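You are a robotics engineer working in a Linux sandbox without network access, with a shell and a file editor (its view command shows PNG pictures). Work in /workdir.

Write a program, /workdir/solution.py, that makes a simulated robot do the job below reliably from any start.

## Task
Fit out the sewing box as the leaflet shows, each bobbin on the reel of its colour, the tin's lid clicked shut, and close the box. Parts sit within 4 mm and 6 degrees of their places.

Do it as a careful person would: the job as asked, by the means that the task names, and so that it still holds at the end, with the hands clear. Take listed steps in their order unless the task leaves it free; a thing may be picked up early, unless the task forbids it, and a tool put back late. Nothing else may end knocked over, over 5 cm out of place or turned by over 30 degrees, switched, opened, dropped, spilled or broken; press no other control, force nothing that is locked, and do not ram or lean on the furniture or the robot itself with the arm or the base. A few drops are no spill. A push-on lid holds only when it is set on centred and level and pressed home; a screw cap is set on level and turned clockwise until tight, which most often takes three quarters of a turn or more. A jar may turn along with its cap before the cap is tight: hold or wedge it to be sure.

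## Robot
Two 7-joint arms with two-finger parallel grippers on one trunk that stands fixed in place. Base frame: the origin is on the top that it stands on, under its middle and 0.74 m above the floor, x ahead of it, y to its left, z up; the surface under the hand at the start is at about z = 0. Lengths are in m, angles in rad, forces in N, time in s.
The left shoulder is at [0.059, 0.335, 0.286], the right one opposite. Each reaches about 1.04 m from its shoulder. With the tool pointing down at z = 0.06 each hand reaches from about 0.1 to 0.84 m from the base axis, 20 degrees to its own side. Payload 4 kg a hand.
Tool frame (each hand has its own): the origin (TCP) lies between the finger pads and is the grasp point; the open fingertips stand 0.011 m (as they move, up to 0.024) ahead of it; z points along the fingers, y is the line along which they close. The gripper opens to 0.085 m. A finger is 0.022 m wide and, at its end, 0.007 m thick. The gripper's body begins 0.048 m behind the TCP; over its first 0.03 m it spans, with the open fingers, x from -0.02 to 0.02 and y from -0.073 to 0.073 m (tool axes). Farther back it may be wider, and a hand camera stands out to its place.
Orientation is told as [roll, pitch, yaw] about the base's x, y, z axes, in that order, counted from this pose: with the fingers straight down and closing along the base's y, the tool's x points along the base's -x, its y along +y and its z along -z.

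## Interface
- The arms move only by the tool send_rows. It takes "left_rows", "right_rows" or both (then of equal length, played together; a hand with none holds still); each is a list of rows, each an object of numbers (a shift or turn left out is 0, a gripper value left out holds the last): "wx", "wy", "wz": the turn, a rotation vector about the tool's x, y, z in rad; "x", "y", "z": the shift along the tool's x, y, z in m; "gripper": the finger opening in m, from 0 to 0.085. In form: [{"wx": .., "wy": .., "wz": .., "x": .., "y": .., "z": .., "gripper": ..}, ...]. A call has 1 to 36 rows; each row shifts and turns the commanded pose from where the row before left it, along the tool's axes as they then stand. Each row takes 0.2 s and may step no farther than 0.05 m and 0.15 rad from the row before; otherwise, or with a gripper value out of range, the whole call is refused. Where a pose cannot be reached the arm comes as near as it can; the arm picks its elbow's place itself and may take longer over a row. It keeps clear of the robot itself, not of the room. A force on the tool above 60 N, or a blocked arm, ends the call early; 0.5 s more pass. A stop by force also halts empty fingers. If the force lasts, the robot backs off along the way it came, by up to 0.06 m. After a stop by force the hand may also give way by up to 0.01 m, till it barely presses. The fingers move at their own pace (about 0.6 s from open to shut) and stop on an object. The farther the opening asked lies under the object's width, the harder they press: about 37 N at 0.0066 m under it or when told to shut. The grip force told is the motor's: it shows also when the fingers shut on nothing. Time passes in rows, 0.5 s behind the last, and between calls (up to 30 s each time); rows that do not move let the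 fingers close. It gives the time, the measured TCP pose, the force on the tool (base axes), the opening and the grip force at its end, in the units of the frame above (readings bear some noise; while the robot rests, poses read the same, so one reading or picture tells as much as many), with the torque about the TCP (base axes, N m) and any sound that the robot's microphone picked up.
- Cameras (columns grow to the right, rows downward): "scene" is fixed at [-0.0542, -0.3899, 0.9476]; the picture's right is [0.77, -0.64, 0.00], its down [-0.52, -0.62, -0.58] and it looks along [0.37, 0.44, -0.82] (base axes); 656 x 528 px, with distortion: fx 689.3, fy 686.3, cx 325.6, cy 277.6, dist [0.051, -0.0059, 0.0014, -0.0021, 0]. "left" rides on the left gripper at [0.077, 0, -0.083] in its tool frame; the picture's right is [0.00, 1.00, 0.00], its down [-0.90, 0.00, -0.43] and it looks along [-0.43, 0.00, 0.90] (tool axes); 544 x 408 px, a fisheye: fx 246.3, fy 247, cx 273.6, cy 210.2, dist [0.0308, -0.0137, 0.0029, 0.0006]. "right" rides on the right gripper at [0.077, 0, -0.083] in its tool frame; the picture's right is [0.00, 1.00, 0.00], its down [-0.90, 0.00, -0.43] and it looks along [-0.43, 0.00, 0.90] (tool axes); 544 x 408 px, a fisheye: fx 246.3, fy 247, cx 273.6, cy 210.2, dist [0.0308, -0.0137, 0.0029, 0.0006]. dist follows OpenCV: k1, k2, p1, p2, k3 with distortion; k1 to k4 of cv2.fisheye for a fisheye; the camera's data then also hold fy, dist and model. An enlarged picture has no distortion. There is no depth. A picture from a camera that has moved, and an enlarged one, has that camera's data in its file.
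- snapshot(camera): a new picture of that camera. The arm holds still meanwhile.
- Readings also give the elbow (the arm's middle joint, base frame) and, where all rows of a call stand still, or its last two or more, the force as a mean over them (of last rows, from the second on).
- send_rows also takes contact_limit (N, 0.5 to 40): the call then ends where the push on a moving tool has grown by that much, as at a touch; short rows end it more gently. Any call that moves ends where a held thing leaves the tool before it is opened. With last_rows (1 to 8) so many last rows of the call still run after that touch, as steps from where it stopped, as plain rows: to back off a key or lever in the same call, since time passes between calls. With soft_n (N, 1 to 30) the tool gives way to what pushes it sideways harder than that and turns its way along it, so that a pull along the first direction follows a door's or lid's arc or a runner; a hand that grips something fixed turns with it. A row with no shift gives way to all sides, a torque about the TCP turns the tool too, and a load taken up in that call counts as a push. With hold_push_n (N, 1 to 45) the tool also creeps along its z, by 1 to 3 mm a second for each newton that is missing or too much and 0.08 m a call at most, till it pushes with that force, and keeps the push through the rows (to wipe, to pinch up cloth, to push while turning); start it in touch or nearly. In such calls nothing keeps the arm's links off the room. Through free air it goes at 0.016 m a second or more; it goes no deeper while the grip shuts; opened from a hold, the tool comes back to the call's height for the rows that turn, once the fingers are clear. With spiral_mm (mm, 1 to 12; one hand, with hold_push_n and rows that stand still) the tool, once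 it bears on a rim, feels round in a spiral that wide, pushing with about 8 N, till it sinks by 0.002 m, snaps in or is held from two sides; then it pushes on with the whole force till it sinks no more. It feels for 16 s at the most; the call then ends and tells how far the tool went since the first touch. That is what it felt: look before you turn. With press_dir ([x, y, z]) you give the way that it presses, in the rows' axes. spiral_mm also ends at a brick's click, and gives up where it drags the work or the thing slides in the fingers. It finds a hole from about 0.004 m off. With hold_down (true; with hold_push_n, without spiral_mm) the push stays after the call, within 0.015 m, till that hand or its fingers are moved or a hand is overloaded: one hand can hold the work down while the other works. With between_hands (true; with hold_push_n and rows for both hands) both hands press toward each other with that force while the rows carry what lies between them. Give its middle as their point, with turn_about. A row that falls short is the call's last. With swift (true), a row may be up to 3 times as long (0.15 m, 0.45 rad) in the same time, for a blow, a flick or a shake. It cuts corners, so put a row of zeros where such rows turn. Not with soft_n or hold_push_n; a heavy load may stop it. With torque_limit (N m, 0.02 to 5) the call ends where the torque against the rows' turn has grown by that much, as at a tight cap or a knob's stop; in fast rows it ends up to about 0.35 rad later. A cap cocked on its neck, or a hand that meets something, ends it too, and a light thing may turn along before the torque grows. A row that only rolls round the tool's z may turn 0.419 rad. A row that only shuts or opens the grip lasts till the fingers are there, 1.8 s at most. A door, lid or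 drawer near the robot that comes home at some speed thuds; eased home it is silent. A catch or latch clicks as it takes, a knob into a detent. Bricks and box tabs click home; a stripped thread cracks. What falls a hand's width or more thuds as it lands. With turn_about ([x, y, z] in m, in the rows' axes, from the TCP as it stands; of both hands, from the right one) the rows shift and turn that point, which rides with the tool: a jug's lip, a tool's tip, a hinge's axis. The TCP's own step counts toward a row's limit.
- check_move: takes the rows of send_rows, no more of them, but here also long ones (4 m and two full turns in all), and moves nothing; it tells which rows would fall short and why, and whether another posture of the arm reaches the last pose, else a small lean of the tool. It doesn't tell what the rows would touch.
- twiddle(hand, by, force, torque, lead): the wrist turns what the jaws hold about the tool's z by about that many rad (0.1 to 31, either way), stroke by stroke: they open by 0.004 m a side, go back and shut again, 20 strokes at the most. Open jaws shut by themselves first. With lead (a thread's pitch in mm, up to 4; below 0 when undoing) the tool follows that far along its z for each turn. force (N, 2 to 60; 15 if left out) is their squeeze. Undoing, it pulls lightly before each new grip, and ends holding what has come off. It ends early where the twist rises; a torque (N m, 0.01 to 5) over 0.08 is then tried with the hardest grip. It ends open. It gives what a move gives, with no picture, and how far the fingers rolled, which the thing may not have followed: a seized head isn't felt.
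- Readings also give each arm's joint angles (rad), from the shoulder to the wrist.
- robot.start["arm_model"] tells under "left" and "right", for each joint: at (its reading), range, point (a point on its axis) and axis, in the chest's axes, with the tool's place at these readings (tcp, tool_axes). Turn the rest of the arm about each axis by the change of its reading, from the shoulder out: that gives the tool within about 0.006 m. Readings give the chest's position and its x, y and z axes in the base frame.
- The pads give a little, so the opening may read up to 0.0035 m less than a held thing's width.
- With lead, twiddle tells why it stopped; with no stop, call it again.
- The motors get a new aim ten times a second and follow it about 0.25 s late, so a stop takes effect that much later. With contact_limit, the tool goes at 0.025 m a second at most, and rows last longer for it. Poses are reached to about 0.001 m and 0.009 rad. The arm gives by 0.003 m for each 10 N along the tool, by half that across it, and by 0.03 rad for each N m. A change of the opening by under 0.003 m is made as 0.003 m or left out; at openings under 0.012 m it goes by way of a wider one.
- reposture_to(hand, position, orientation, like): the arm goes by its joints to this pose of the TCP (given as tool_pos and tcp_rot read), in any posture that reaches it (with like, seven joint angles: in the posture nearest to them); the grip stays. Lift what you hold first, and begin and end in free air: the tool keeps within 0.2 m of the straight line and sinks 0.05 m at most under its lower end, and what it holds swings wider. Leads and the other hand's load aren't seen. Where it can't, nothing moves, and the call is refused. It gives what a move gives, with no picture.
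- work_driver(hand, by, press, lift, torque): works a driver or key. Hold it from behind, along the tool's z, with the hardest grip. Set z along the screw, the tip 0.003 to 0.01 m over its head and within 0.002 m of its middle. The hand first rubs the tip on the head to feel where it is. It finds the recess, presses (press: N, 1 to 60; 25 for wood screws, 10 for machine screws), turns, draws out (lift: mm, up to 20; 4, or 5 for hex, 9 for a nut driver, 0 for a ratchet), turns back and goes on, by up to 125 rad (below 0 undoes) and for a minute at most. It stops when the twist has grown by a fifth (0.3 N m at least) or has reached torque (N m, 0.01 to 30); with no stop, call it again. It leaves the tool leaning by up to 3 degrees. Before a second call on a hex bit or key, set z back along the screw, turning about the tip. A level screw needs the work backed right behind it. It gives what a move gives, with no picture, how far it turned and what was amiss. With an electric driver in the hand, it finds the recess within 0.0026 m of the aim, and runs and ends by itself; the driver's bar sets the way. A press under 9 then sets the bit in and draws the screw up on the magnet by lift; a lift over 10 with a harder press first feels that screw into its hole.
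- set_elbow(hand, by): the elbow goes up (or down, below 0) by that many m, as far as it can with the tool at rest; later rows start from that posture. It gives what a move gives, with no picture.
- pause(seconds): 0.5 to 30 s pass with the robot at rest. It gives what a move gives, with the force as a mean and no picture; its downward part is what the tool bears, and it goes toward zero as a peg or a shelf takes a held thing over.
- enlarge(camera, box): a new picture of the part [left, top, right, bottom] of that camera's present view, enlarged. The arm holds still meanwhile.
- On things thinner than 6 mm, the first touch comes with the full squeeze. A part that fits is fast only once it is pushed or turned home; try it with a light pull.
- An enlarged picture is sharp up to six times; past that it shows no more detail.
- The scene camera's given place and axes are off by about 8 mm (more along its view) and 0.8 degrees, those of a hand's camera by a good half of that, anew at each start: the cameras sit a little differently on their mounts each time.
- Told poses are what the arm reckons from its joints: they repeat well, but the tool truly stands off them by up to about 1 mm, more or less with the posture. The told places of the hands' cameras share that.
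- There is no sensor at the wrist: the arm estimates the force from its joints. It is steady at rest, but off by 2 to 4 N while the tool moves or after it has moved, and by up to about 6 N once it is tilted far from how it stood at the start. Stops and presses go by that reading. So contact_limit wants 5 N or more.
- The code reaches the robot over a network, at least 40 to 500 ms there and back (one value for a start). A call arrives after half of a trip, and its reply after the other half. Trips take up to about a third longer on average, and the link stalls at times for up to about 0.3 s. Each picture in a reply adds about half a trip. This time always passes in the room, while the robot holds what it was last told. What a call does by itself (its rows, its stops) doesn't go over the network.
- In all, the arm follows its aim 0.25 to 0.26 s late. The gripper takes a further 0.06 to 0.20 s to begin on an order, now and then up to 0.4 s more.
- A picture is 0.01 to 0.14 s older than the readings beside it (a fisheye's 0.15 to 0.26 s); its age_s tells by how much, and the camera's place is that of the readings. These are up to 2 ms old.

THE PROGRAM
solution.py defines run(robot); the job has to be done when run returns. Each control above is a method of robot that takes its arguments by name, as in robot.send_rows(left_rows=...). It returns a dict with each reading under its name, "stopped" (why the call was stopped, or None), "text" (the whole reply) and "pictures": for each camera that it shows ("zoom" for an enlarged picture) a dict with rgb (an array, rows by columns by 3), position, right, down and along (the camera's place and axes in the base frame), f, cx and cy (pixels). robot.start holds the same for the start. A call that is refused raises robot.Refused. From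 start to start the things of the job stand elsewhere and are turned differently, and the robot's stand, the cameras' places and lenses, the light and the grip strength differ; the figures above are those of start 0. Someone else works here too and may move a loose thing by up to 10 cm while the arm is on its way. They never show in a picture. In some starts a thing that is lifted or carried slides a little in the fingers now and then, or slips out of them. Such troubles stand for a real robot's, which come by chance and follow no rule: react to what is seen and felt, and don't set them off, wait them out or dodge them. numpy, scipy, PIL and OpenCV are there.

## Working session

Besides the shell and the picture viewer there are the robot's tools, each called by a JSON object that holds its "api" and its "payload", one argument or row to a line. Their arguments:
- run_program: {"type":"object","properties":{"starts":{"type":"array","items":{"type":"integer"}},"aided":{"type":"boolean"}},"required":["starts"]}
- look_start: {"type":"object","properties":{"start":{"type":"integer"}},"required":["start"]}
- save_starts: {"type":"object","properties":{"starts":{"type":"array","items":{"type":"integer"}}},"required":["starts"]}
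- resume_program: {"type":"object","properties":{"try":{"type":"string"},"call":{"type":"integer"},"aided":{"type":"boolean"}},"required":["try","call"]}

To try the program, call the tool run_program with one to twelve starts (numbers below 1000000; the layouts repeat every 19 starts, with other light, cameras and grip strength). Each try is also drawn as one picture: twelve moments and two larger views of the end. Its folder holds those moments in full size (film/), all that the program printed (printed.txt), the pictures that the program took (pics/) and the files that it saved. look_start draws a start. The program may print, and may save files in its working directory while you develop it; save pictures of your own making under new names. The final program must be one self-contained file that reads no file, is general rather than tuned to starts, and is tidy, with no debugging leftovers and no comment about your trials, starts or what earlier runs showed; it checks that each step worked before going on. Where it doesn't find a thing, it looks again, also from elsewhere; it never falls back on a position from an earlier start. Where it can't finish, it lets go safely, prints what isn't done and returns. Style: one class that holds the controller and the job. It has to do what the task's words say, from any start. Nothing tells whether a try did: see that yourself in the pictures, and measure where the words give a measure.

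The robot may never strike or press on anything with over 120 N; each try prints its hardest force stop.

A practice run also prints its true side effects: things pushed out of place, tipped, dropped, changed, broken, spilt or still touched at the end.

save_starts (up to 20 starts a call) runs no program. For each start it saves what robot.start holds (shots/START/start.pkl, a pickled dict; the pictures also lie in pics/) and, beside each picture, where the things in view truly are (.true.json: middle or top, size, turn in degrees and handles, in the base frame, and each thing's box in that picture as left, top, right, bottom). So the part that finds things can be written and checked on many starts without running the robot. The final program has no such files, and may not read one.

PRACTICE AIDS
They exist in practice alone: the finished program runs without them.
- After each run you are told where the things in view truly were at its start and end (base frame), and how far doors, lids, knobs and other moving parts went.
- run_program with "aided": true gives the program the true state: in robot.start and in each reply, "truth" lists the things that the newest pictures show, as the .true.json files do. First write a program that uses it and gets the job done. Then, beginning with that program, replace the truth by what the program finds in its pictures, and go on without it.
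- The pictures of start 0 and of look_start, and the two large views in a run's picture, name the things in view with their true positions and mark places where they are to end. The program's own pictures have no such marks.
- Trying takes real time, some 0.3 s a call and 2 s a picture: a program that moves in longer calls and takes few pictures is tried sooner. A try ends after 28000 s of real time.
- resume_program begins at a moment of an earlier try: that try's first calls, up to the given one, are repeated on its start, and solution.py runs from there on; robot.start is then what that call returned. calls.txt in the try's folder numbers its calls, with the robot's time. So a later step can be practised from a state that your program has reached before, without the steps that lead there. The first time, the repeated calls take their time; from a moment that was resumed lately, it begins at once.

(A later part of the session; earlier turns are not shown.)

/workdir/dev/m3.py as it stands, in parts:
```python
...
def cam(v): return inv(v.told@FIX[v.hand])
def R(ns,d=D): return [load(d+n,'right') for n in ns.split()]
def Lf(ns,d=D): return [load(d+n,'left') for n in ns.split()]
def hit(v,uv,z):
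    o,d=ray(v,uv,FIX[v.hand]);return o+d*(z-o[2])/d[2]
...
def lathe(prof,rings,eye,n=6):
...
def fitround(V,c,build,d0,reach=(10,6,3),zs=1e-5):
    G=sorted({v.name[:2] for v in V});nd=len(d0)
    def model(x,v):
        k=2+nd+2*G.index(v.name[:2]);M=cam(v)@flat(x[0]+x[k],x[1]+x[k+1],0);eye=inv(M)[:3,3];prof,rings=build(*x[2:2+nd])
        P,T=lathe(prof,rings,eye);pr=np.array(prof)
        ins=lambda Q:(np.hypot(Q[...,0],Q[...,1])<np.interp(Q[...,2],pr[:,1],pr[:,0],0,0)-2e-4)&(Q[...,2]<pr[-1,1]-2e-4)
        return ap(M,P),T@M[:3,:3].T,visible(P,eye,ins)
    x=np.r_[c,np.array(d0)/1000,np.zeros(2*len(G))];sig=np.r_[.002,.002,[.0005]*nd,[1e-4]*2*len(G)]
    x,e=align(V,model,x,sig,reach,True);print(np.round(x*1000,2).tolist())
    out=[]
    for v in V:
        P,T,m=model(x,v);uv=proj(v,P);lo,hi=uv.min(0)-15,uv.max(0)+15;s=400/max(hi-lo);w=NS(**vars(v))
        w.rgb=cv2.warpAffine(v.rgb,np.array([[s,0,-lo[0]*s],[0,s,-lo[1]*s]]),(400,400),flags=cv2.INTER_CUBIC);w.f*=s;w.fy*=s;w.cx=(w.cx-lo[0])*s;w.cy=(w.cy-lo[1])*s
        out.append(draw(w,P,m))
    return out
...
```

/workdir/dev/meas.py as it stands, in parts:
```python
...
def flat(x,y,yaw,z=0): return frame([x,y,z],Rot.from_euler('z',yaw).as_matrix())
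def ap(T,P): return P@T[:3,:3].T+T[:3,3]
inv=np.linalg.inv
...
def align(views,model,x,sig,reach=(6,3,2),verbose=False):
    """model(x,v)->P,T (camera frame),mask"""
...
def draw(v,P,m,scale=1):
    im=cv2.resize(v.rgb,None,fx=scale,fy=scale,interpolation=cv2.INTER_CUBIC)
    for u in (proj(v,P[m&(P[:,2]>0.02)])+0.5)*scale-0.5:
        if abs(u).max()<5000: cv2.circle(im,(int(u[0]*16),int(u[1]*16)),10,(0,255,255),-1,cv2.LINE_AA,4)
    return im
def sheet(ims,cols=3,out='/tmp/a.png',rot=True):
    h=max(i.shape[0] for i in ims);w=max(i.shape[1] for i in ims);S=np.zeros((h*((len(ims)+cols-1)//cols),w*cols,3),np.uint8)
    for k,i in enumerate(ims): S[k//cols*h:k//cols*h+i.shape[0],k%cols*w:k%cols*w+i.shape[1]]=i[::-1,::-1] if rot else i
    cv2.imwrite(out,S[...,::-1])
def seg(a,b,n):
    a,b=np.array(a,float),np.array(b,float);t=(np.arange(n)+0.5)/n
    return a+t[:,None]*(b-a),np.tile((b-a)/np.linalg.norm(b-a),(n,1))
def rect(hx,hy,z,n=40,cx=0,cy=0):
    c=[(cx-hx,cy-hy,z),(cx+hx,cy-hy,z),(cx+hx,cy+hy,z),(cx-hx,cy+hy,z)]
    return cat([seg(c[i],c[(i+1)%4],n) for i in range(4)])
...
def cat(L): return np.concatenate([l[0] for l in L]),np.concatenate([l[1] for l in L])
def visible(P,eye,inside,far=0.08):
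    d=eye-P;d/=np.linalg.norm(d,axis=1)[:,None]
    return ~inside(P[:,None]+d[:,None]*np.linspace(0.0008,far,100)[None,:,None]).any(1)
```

View /tmp/a.png

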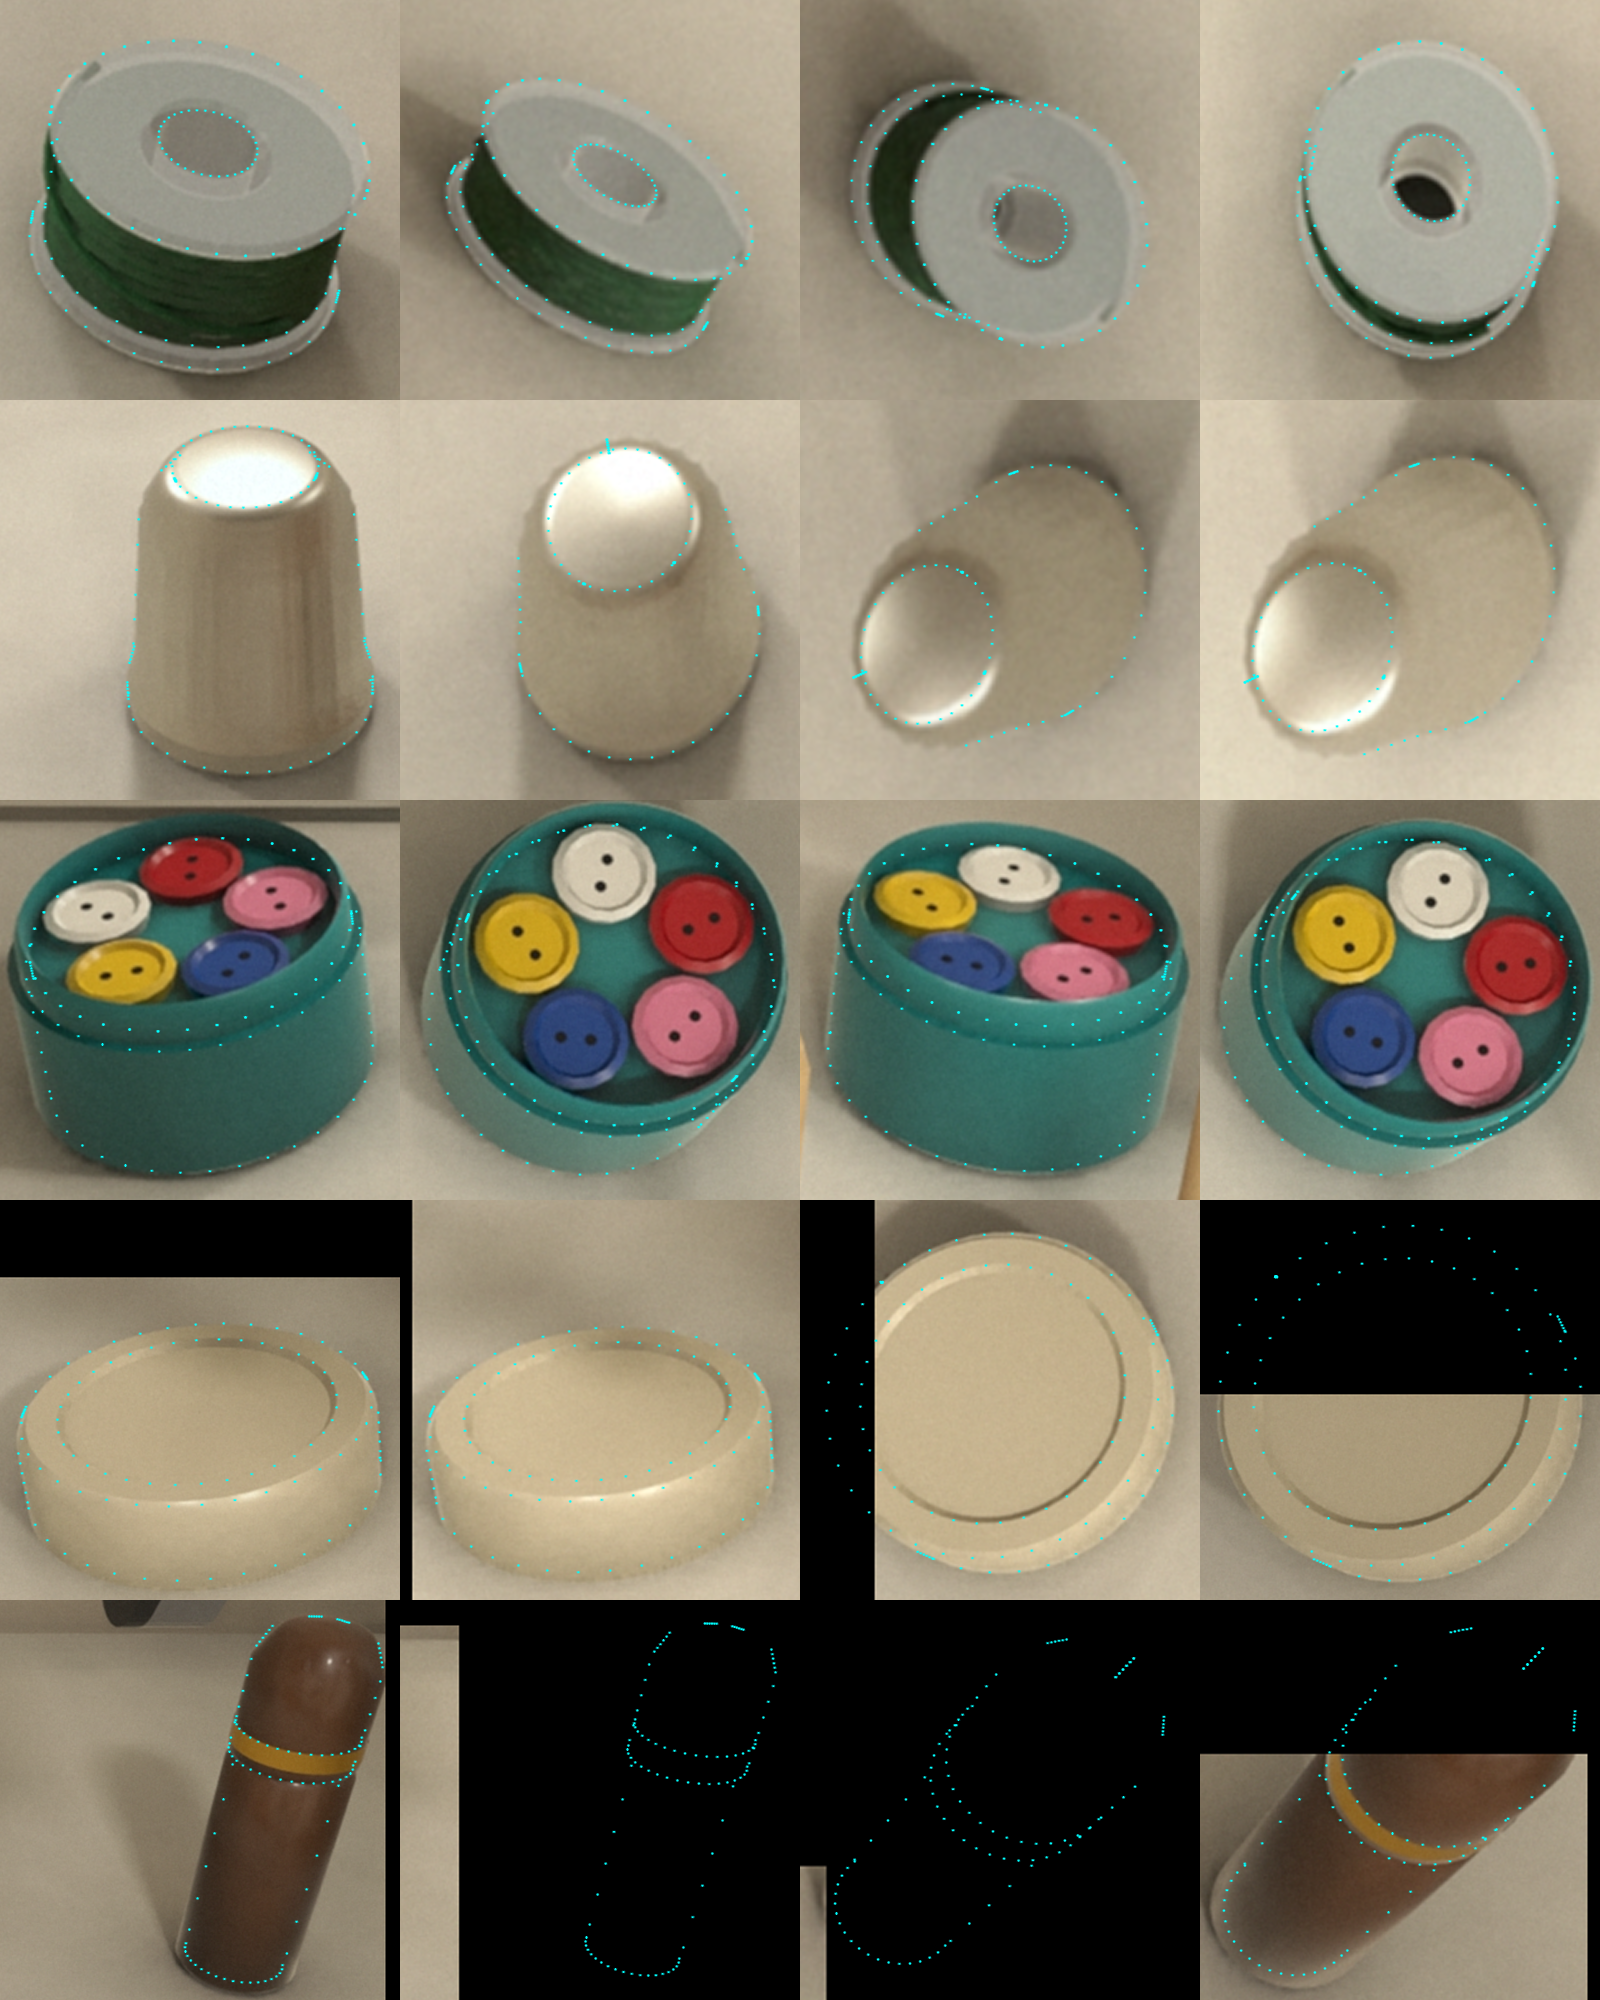

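```bash
cd /workdir/dev; python3 - <<'EOF'
s=open('m3.py').read()
s=s.replace("x3.npy","x2.npy").replace("flat(x[0]+x[k],x[1]+x[k+1],0)","flat(x[0]+x[k],x[1]+x[k+1],0,x[-1])").replace("np.zeros(2*len(G))];sig=np.r_[.002,.002,[.0005]*nd,[1e-4]*2*len(G)]","np.zeros(2*len(G)+1)];sig=np.r_[.002,.002,[.0005]*nd,[1e-4]*2*len(G),.001]")
s=s.replace("lo,hi=uv.min(0)-15,uv.max(0)+15","lo,hi=uv.min(0)-25,uv.max(0)+25")
open('m3.py','w').write(s)
EOF
cat > m4.py <<'EOF'
from m3 import *
ims=[]
print('reel');fitround(R('B3_1 B2_2')+R('rail0_1 rail1_1',D4),(0.433,-0.041),lambda r,h,f,t,l,o:([(r,0),(r,f),(t,f+1e-6),(t,h-f-1e-6),(r,h-f),(r,h)],[(r,0),(r,h),(r,h-f),(l,h),(o,h),(t,f)]),(13,43,3,12.3,10.5,5.2))
print('reel');fitround(R('A1_1 B0_2 B0z B3z')+R('rail0z rail1z',D4),(0.245,-0.144),lambda r,h,f,t,l,o:([(r,0),(r,f),(t,f+1e-6),(t,h-f-1e-6),(r,h-f),(r,h)],[(r,0),(r,h),(r,h-f),(l,h),(o,h),(t,f)]),(13,43,3,12.3,10.5,5.2))
print('bobbin');fitround(R('B1_0 A1_0 A0_0 B0_1'),(0.228,0.011),lambda r,h,f,g,t,o:([(r,0),(r,g),(t,g+1e-6),(t,h-f-1e-6),(r,h-f),(r,h)],[(r,0),(r,h),(r,h-f),(o,h),(t,g)]),(10.2,11,0.8,1.0,9.4,3.2))
print('thimble');ims+=fitround(R('B1z B0_0')+R('th0z th0_1',D4),(0.194,-0.0438),lambda a,b,c,d,e,h:([(a,0),(a,.002),(b,.004),(c,.017),(d,.0195),(e,h)],[(a,0),(e,h)]),(9.5,9,8,7.2,5.5,21.4),(6,4,3))
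print('tin');ims+=fitround(R('B2_0 B3_0')+R('rail0_2 rail1_2',D4),(0.4335,-0.2040),lambda a,b,c,h,i:([(a,0),(a,b),(c,b+1e-6),(c,h)],[(a,0),(a,b),(c,h),(i,h)]),(24,21.5,22.7,28,22),(14,8,4,3))
print('tinlid');ims+=fitround(R('B4_0 B4z B5z B5_0'),(0.598,-0.077),lambda a,h,c,i:([(a,0),(a,c),(a-.0008,h)],[(a,0),(a-.0008,h),(i,h)]),(25.2,12,11,19.5),(14,8,4,3))
print('needle');ims+=fitround(R('B4_1 B5_1')+R('rail0_3 rail0z',D4),(0.595,-0.2235),lambda a,c,d,e,h,z1,z2:([(a,0),(a,c),(d,c+.004),(e,h)],[(a,0),(a,z1),(a,z2)]),(8.5,51,6.8,2.5,57.5,37,40),(14,8,4,3))
print('cushion');ims+=fitround(Lf('D1_0 D2_0 D0_0 D2z'),(0.434,0.356),lambda a,b,c,d,e,f:([(a,0),(a,b),(c,b+1e-6),(c,.02),(d,.028),(e,.033),(f,.036)],[(a,0),(a,b)]),(24,12,23,20,14,6),(14,8,4,3))
sheet(ims,4)
EOF
python3 m4.py
```

```text
reel
B3_1:0.86/0.52 B2_2:0.87/0.53 rail0_1:0.79/0.71 rail1_1:0.85/0.59
[432.48, -40.57, 12.86, 43.34, 3.12, 12.1, 10.67, 5.43, 0.12, -0.1, -0.04, 0.05, -0.08, 0.05, -1.11]
reel
B0_2:0.87/0.53 B0z:0.85/0.51 B3z:0.87/0.50 rail0z:0.86/0.47 rail1z:0.87/0.51
[243.87, -144.3, 12.79, 43.4, 3.46, 12.09, 10.59, 5.48, 0.0, 0.0, 0.07, -0.3, -0.11, 0.09, 0.04, 0.2, -1.17]
bobbin
B1_0:0.82/0.54 A1_0:0.86/0.49 A0_0:0.84/0.53 B0_1:0.84/0.50
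[228.1, 10.92, 10.21, 10.63, 0.05, 1.5, 9.48, 3.15, 0.12, -0.26, 0.02, 0.3, -0.19, -0.26, 0.06, 0.21, -1.35]
thimble
B1z:0.79/0.68 B0_0:0.79/0.62 th0z:0.84/0.47 th0_1:0.79/0.63
[193.8, -43.82, 9.63, 8.94, 7.87, 6.2, 5.43, 20.12, 0.06, -0.2, -0.06, 0.18, 0.0, 0.02, -0.15]
tin
B2_0:0.86/0.51 B3_0:0.86/0.51 rail0_2:0.84/0.60 rail1_2:0.86/0.56
[434.37, -205.18, 23.48, 20.62, 21.12, 26.51, 21.1, 0.14, -0.25, -0.04, -0.03, -0.09, 0.27, -0.51]
tinlid
B4_0:0.72/0.71 B4z:0.74/0.57 B5z:0.79/0.38 B5_0:0.75/0.48
[598.2, -76.96, 24.62, 12.83, 10.9, 19.07, 0.01, 0.04, -0.0, -0.04, -2.47]
needle
B4_1:0.83/0.69 B5_1:0.82/0.69 rail0_3:0.81/0.63 rail0z:0.85/0.72
[594.6, -223.35, 8.89, 51.38, 6.19, 2.32, 57.06, 36.44, 40.96, -0.08, 0.04, 0.02, -0.14, 0.06, 0.1, -1.4]
cushion
D1_0:0.73/0.60 D2_0:0.73/0.50 D0_0:0.58/0.72 D2z:0.85/0.46
[433.97, 356.77, 23.79, 12.05, 23.03, 20.44, 14.0, 6.0, -0.3, -0.3, -0.06, -0.04, 0.36, 0.35, 0.34]
```

View /tmp/a.png

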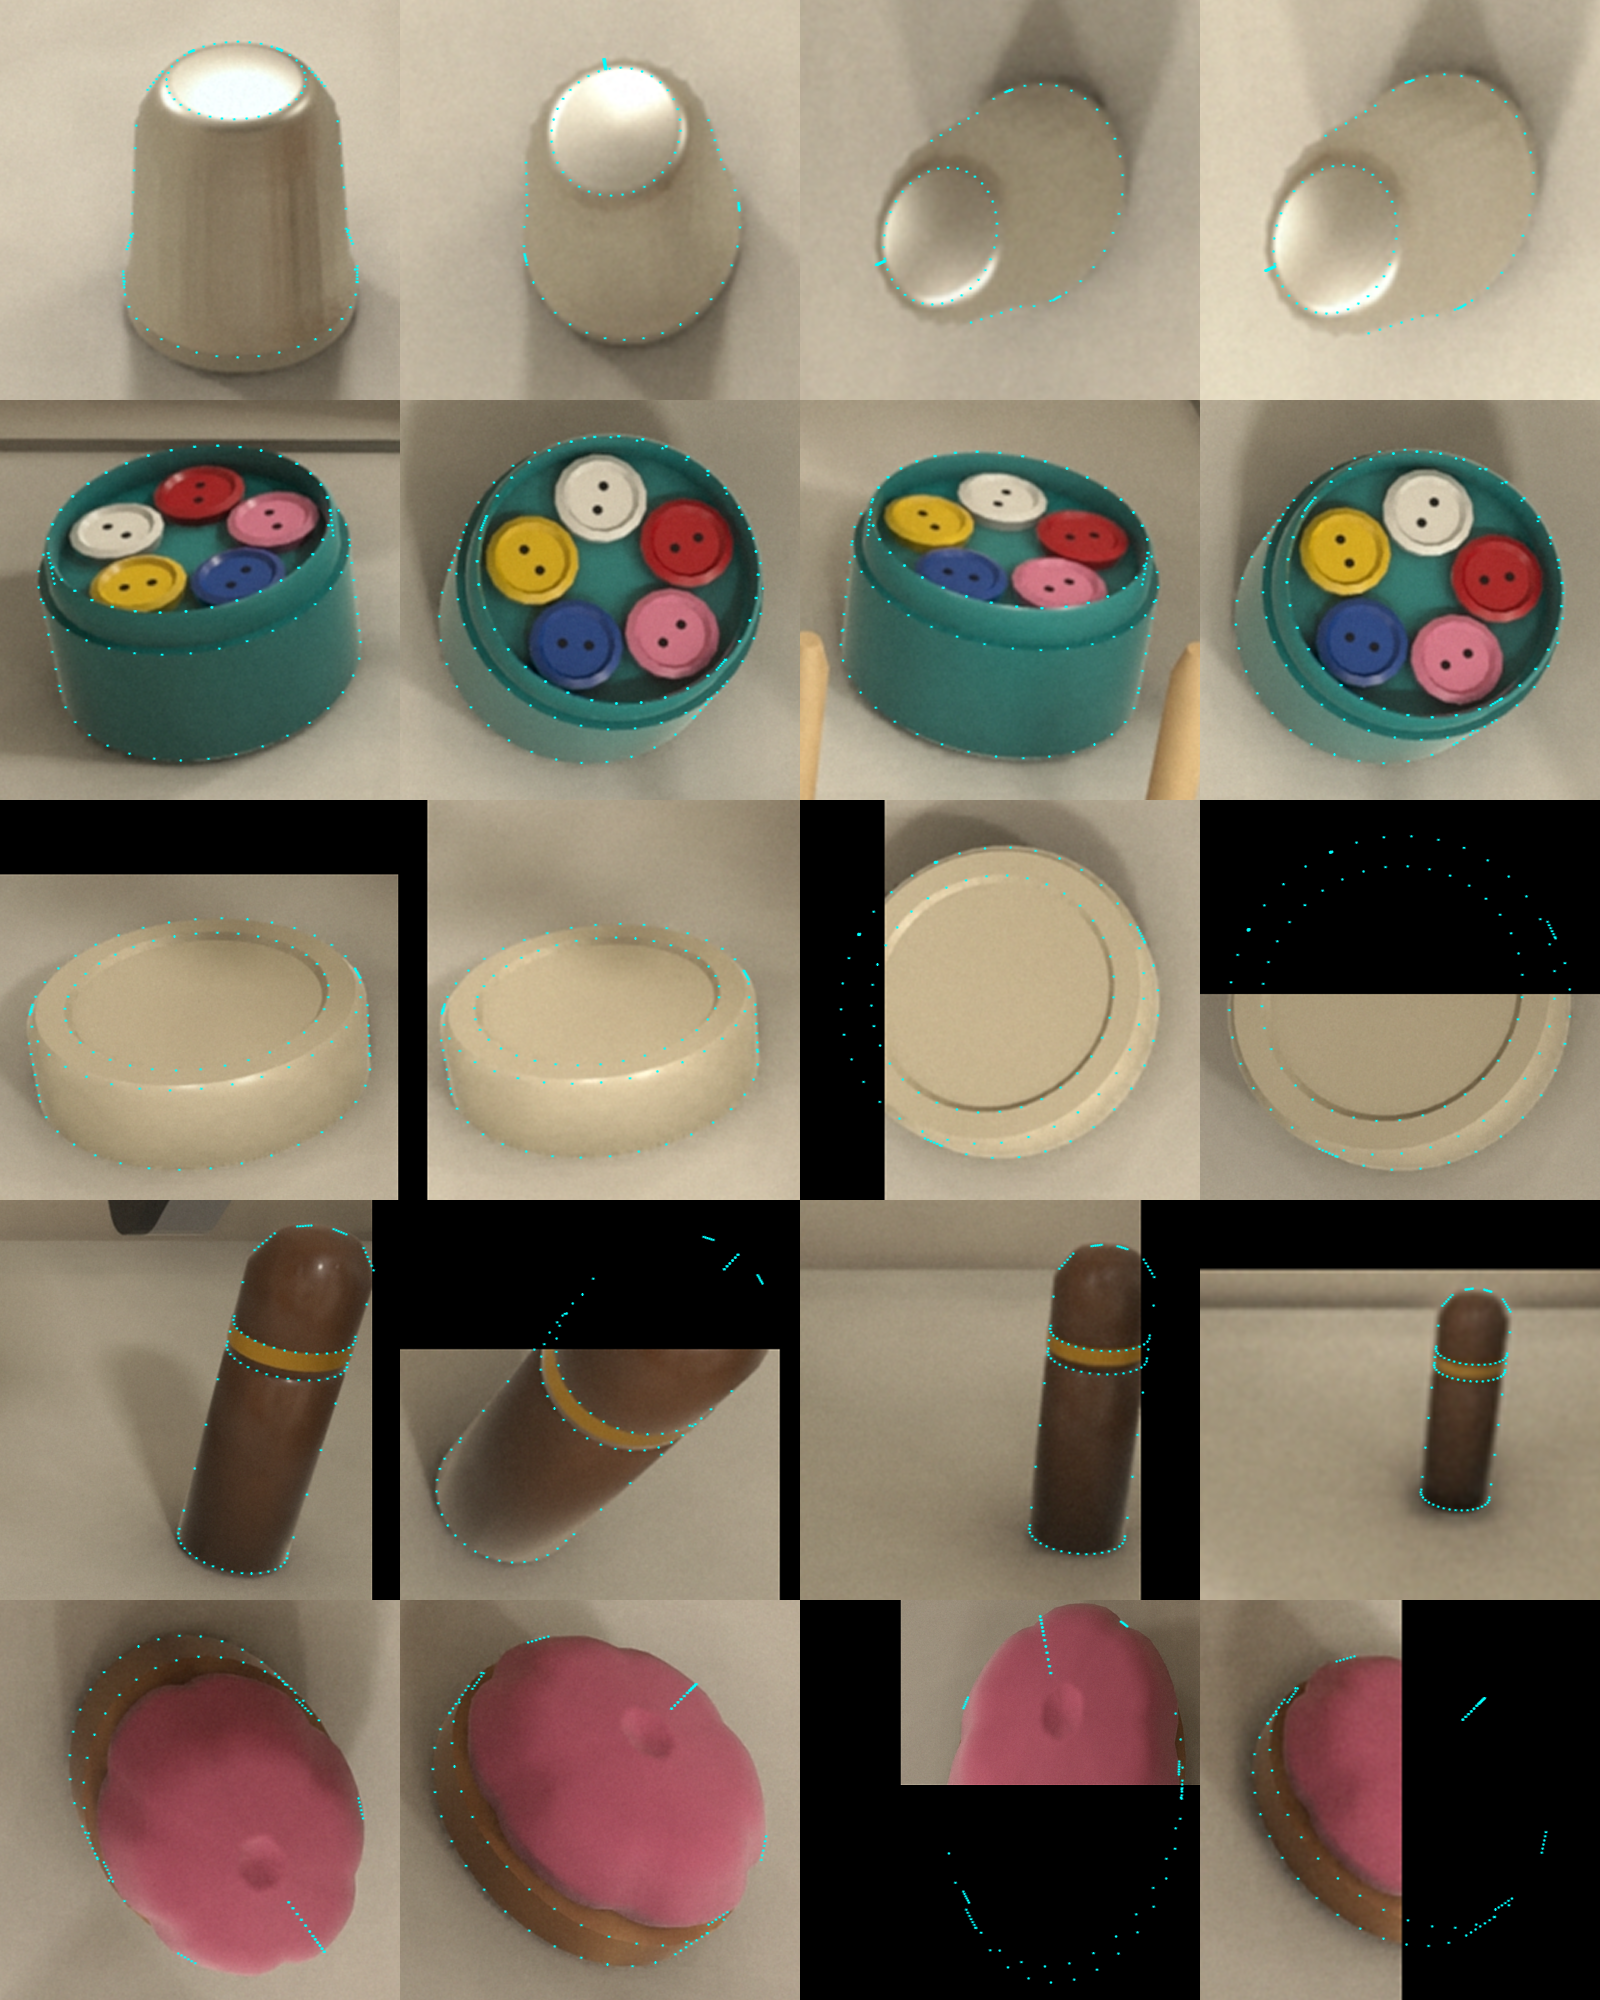

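```bash
cd /workdir/dev; cat > m5.py <<'EOF'
from m3 import *
def block(x0,x1,y0,y1,z0,z1,n=20):
    L=[rect((x1-x0)/2,(y1-y0)/2,z,n,(x0+x1)/2,(y0+y1)/2) for z in (z0,z1)]+[seg((x,y,z0),(x,y,z1),8) for x in (x0,x1) for y in (y0,y1)]
    return L,lambda P:(P[...,0]>x0+1e-4)&(P[...,0]<x1-1e-4)&(P[...,1]>y0+1e-4)&(P[...,1]<y1-1e-4)&(P[...,2]>z0-1e-2)&(P[...,2]<z1-1e-4)
def fitrigid(V,pose,build,d0,reach=(10,6,3)):
    G=sorted({v.name[:2] for v in V});nd=len(d0)
    def model(x,v):
        k=4+nd+2*G.index(v.name[:2]);M=cam(v)@flat(x[0]+x[k],x[1]+x[k+1],x[2],x[3]);eye=inv(M)[:3,3];L,ins=build(eye,*x[4:4+nd]);P,T=cat(L)
        return ap(M,P),T@M[:3,:3].T,visible(P,eye,lambda Q:np.any([f(Q) for f in ins],0))
    x=np.r_[pose,-0.0015,np.array(d0)/1000,np.zeros(2*len(G))];sig=np.r_[.002,.002,.01,.0003,[.0007]*nd,[1e-4]*2*len(G)]
    x,e=align(V,model,x,sig,reach,True);print(np.round(x[:4+nd]*1000,2).tolist())
    return [draw(v,*model(x,v)[::2]) for v in V]
def rail(eye,hx,hy,t,p,r,zc,rt,h):
    L,f=block(-hx,hx,-hy,hy,0,t,40)
    for k in range(-2,3):
        o=np.array([0,k*p,0]);P,T=lathe([(r,t),(r,zc),(rt,h)],[(rt,h)],eye-o,10);L.append((P+o,T))
    return L,[f]
ims=fitrigid(R('B2z B3z B2_1')+R('rail0z rail1z rail0_0',D4),(0.3565,-0.112,-0.03),rail,(28,118.5,6,46,2.5,63,1.3,68))
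def longd(eye,hy,n,w,zb):
    L,f=block(-.0025,.0025,-hy,hy,.006,.046,40)
    for s in (-1,1):
        for x in (-.0025,.0025): L+=[seg((x,s*n+o,zb),(x,s*n+o,.043),10) for o in (-w,w)]+[seg((x,s*n-w,zb),(x,s*n+w,zb),6)]
    return L,[f]
ims+=fitrigid(Lf('D1z D2z D2_1 D1_1')+Lf('div1z div2z',D4),(0.484,0.49,0.05),longd,(119.5,40,3,26))[1:4]
def shortd(eye,hy,n,w,zb):
    L,f=block(-.0025,.0025,-hy,hy,.006,.046,30)
    for x in (-.0025,): L+=[seg((x,-n+o,zb),(x,-n+o,.009),10) for o in (-w,w)]+[seg((x,-n-w,zb),(x,-n+w,zb),6)]
    return L,[f]
ims+=fitrigid(Lf('D2_1 D1z D2z D1_1 D0z')+Lf('div1z div2z',D4),(0.416,0.486,0.05),shortd,(49,38.5,3,26))[::3]
sheet(ims[0:1]+ims[2:3]+ims[5:],3)
v=Lf('E0z')[0]
for uv in ((544-246,544-26),(544-384,544-279),(544-172,544-392),(544-68,544-99)):print(hit(v,uv,0.062))
EOF
python3 m5.py
```

```text
B2z:0.85/0.42 B3z:0.75/0.50 B2_1:0.87/0.39 rail0z:0.82/0.58 rail1z:0.76/0.41 rail0_0:0.86/0.50
[356.15, -112.82, -43.41, -1.09, 27.74, 118.08, 6.38, 45.05, 2.76, 62.95, 1.51, 67.03]
D1z:0.88/0.38 D2z:0.87/0.46 D2_1:0.67/0.36 D1_1:0.88/0.37 div1z:0.87/0.42 div2z:0.86/0.51
[483.3, 490.38, 54.03, -1.3, 118.76, 39.84, 3.01, 26.08]
D2_1:0.81/0.54 D1z:0.89/0.33 D2z:0.87/0.35 D1_1:0.86/0.66 D0z:0.86/0.54 div1z:0.89/0.33 div2z:0.84/0.53
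[415.61, 486.68, 54.06, -0.77, 48.51, 38.19, 2.9, 27.06]
[0.03235804 0.6173251  0.062     ]
[0.28672688 0.57062477 0.062     ]
[0.25496474 0.39512968 0.062     ]
[0.00049737 0.44216043 0.062     ]
```

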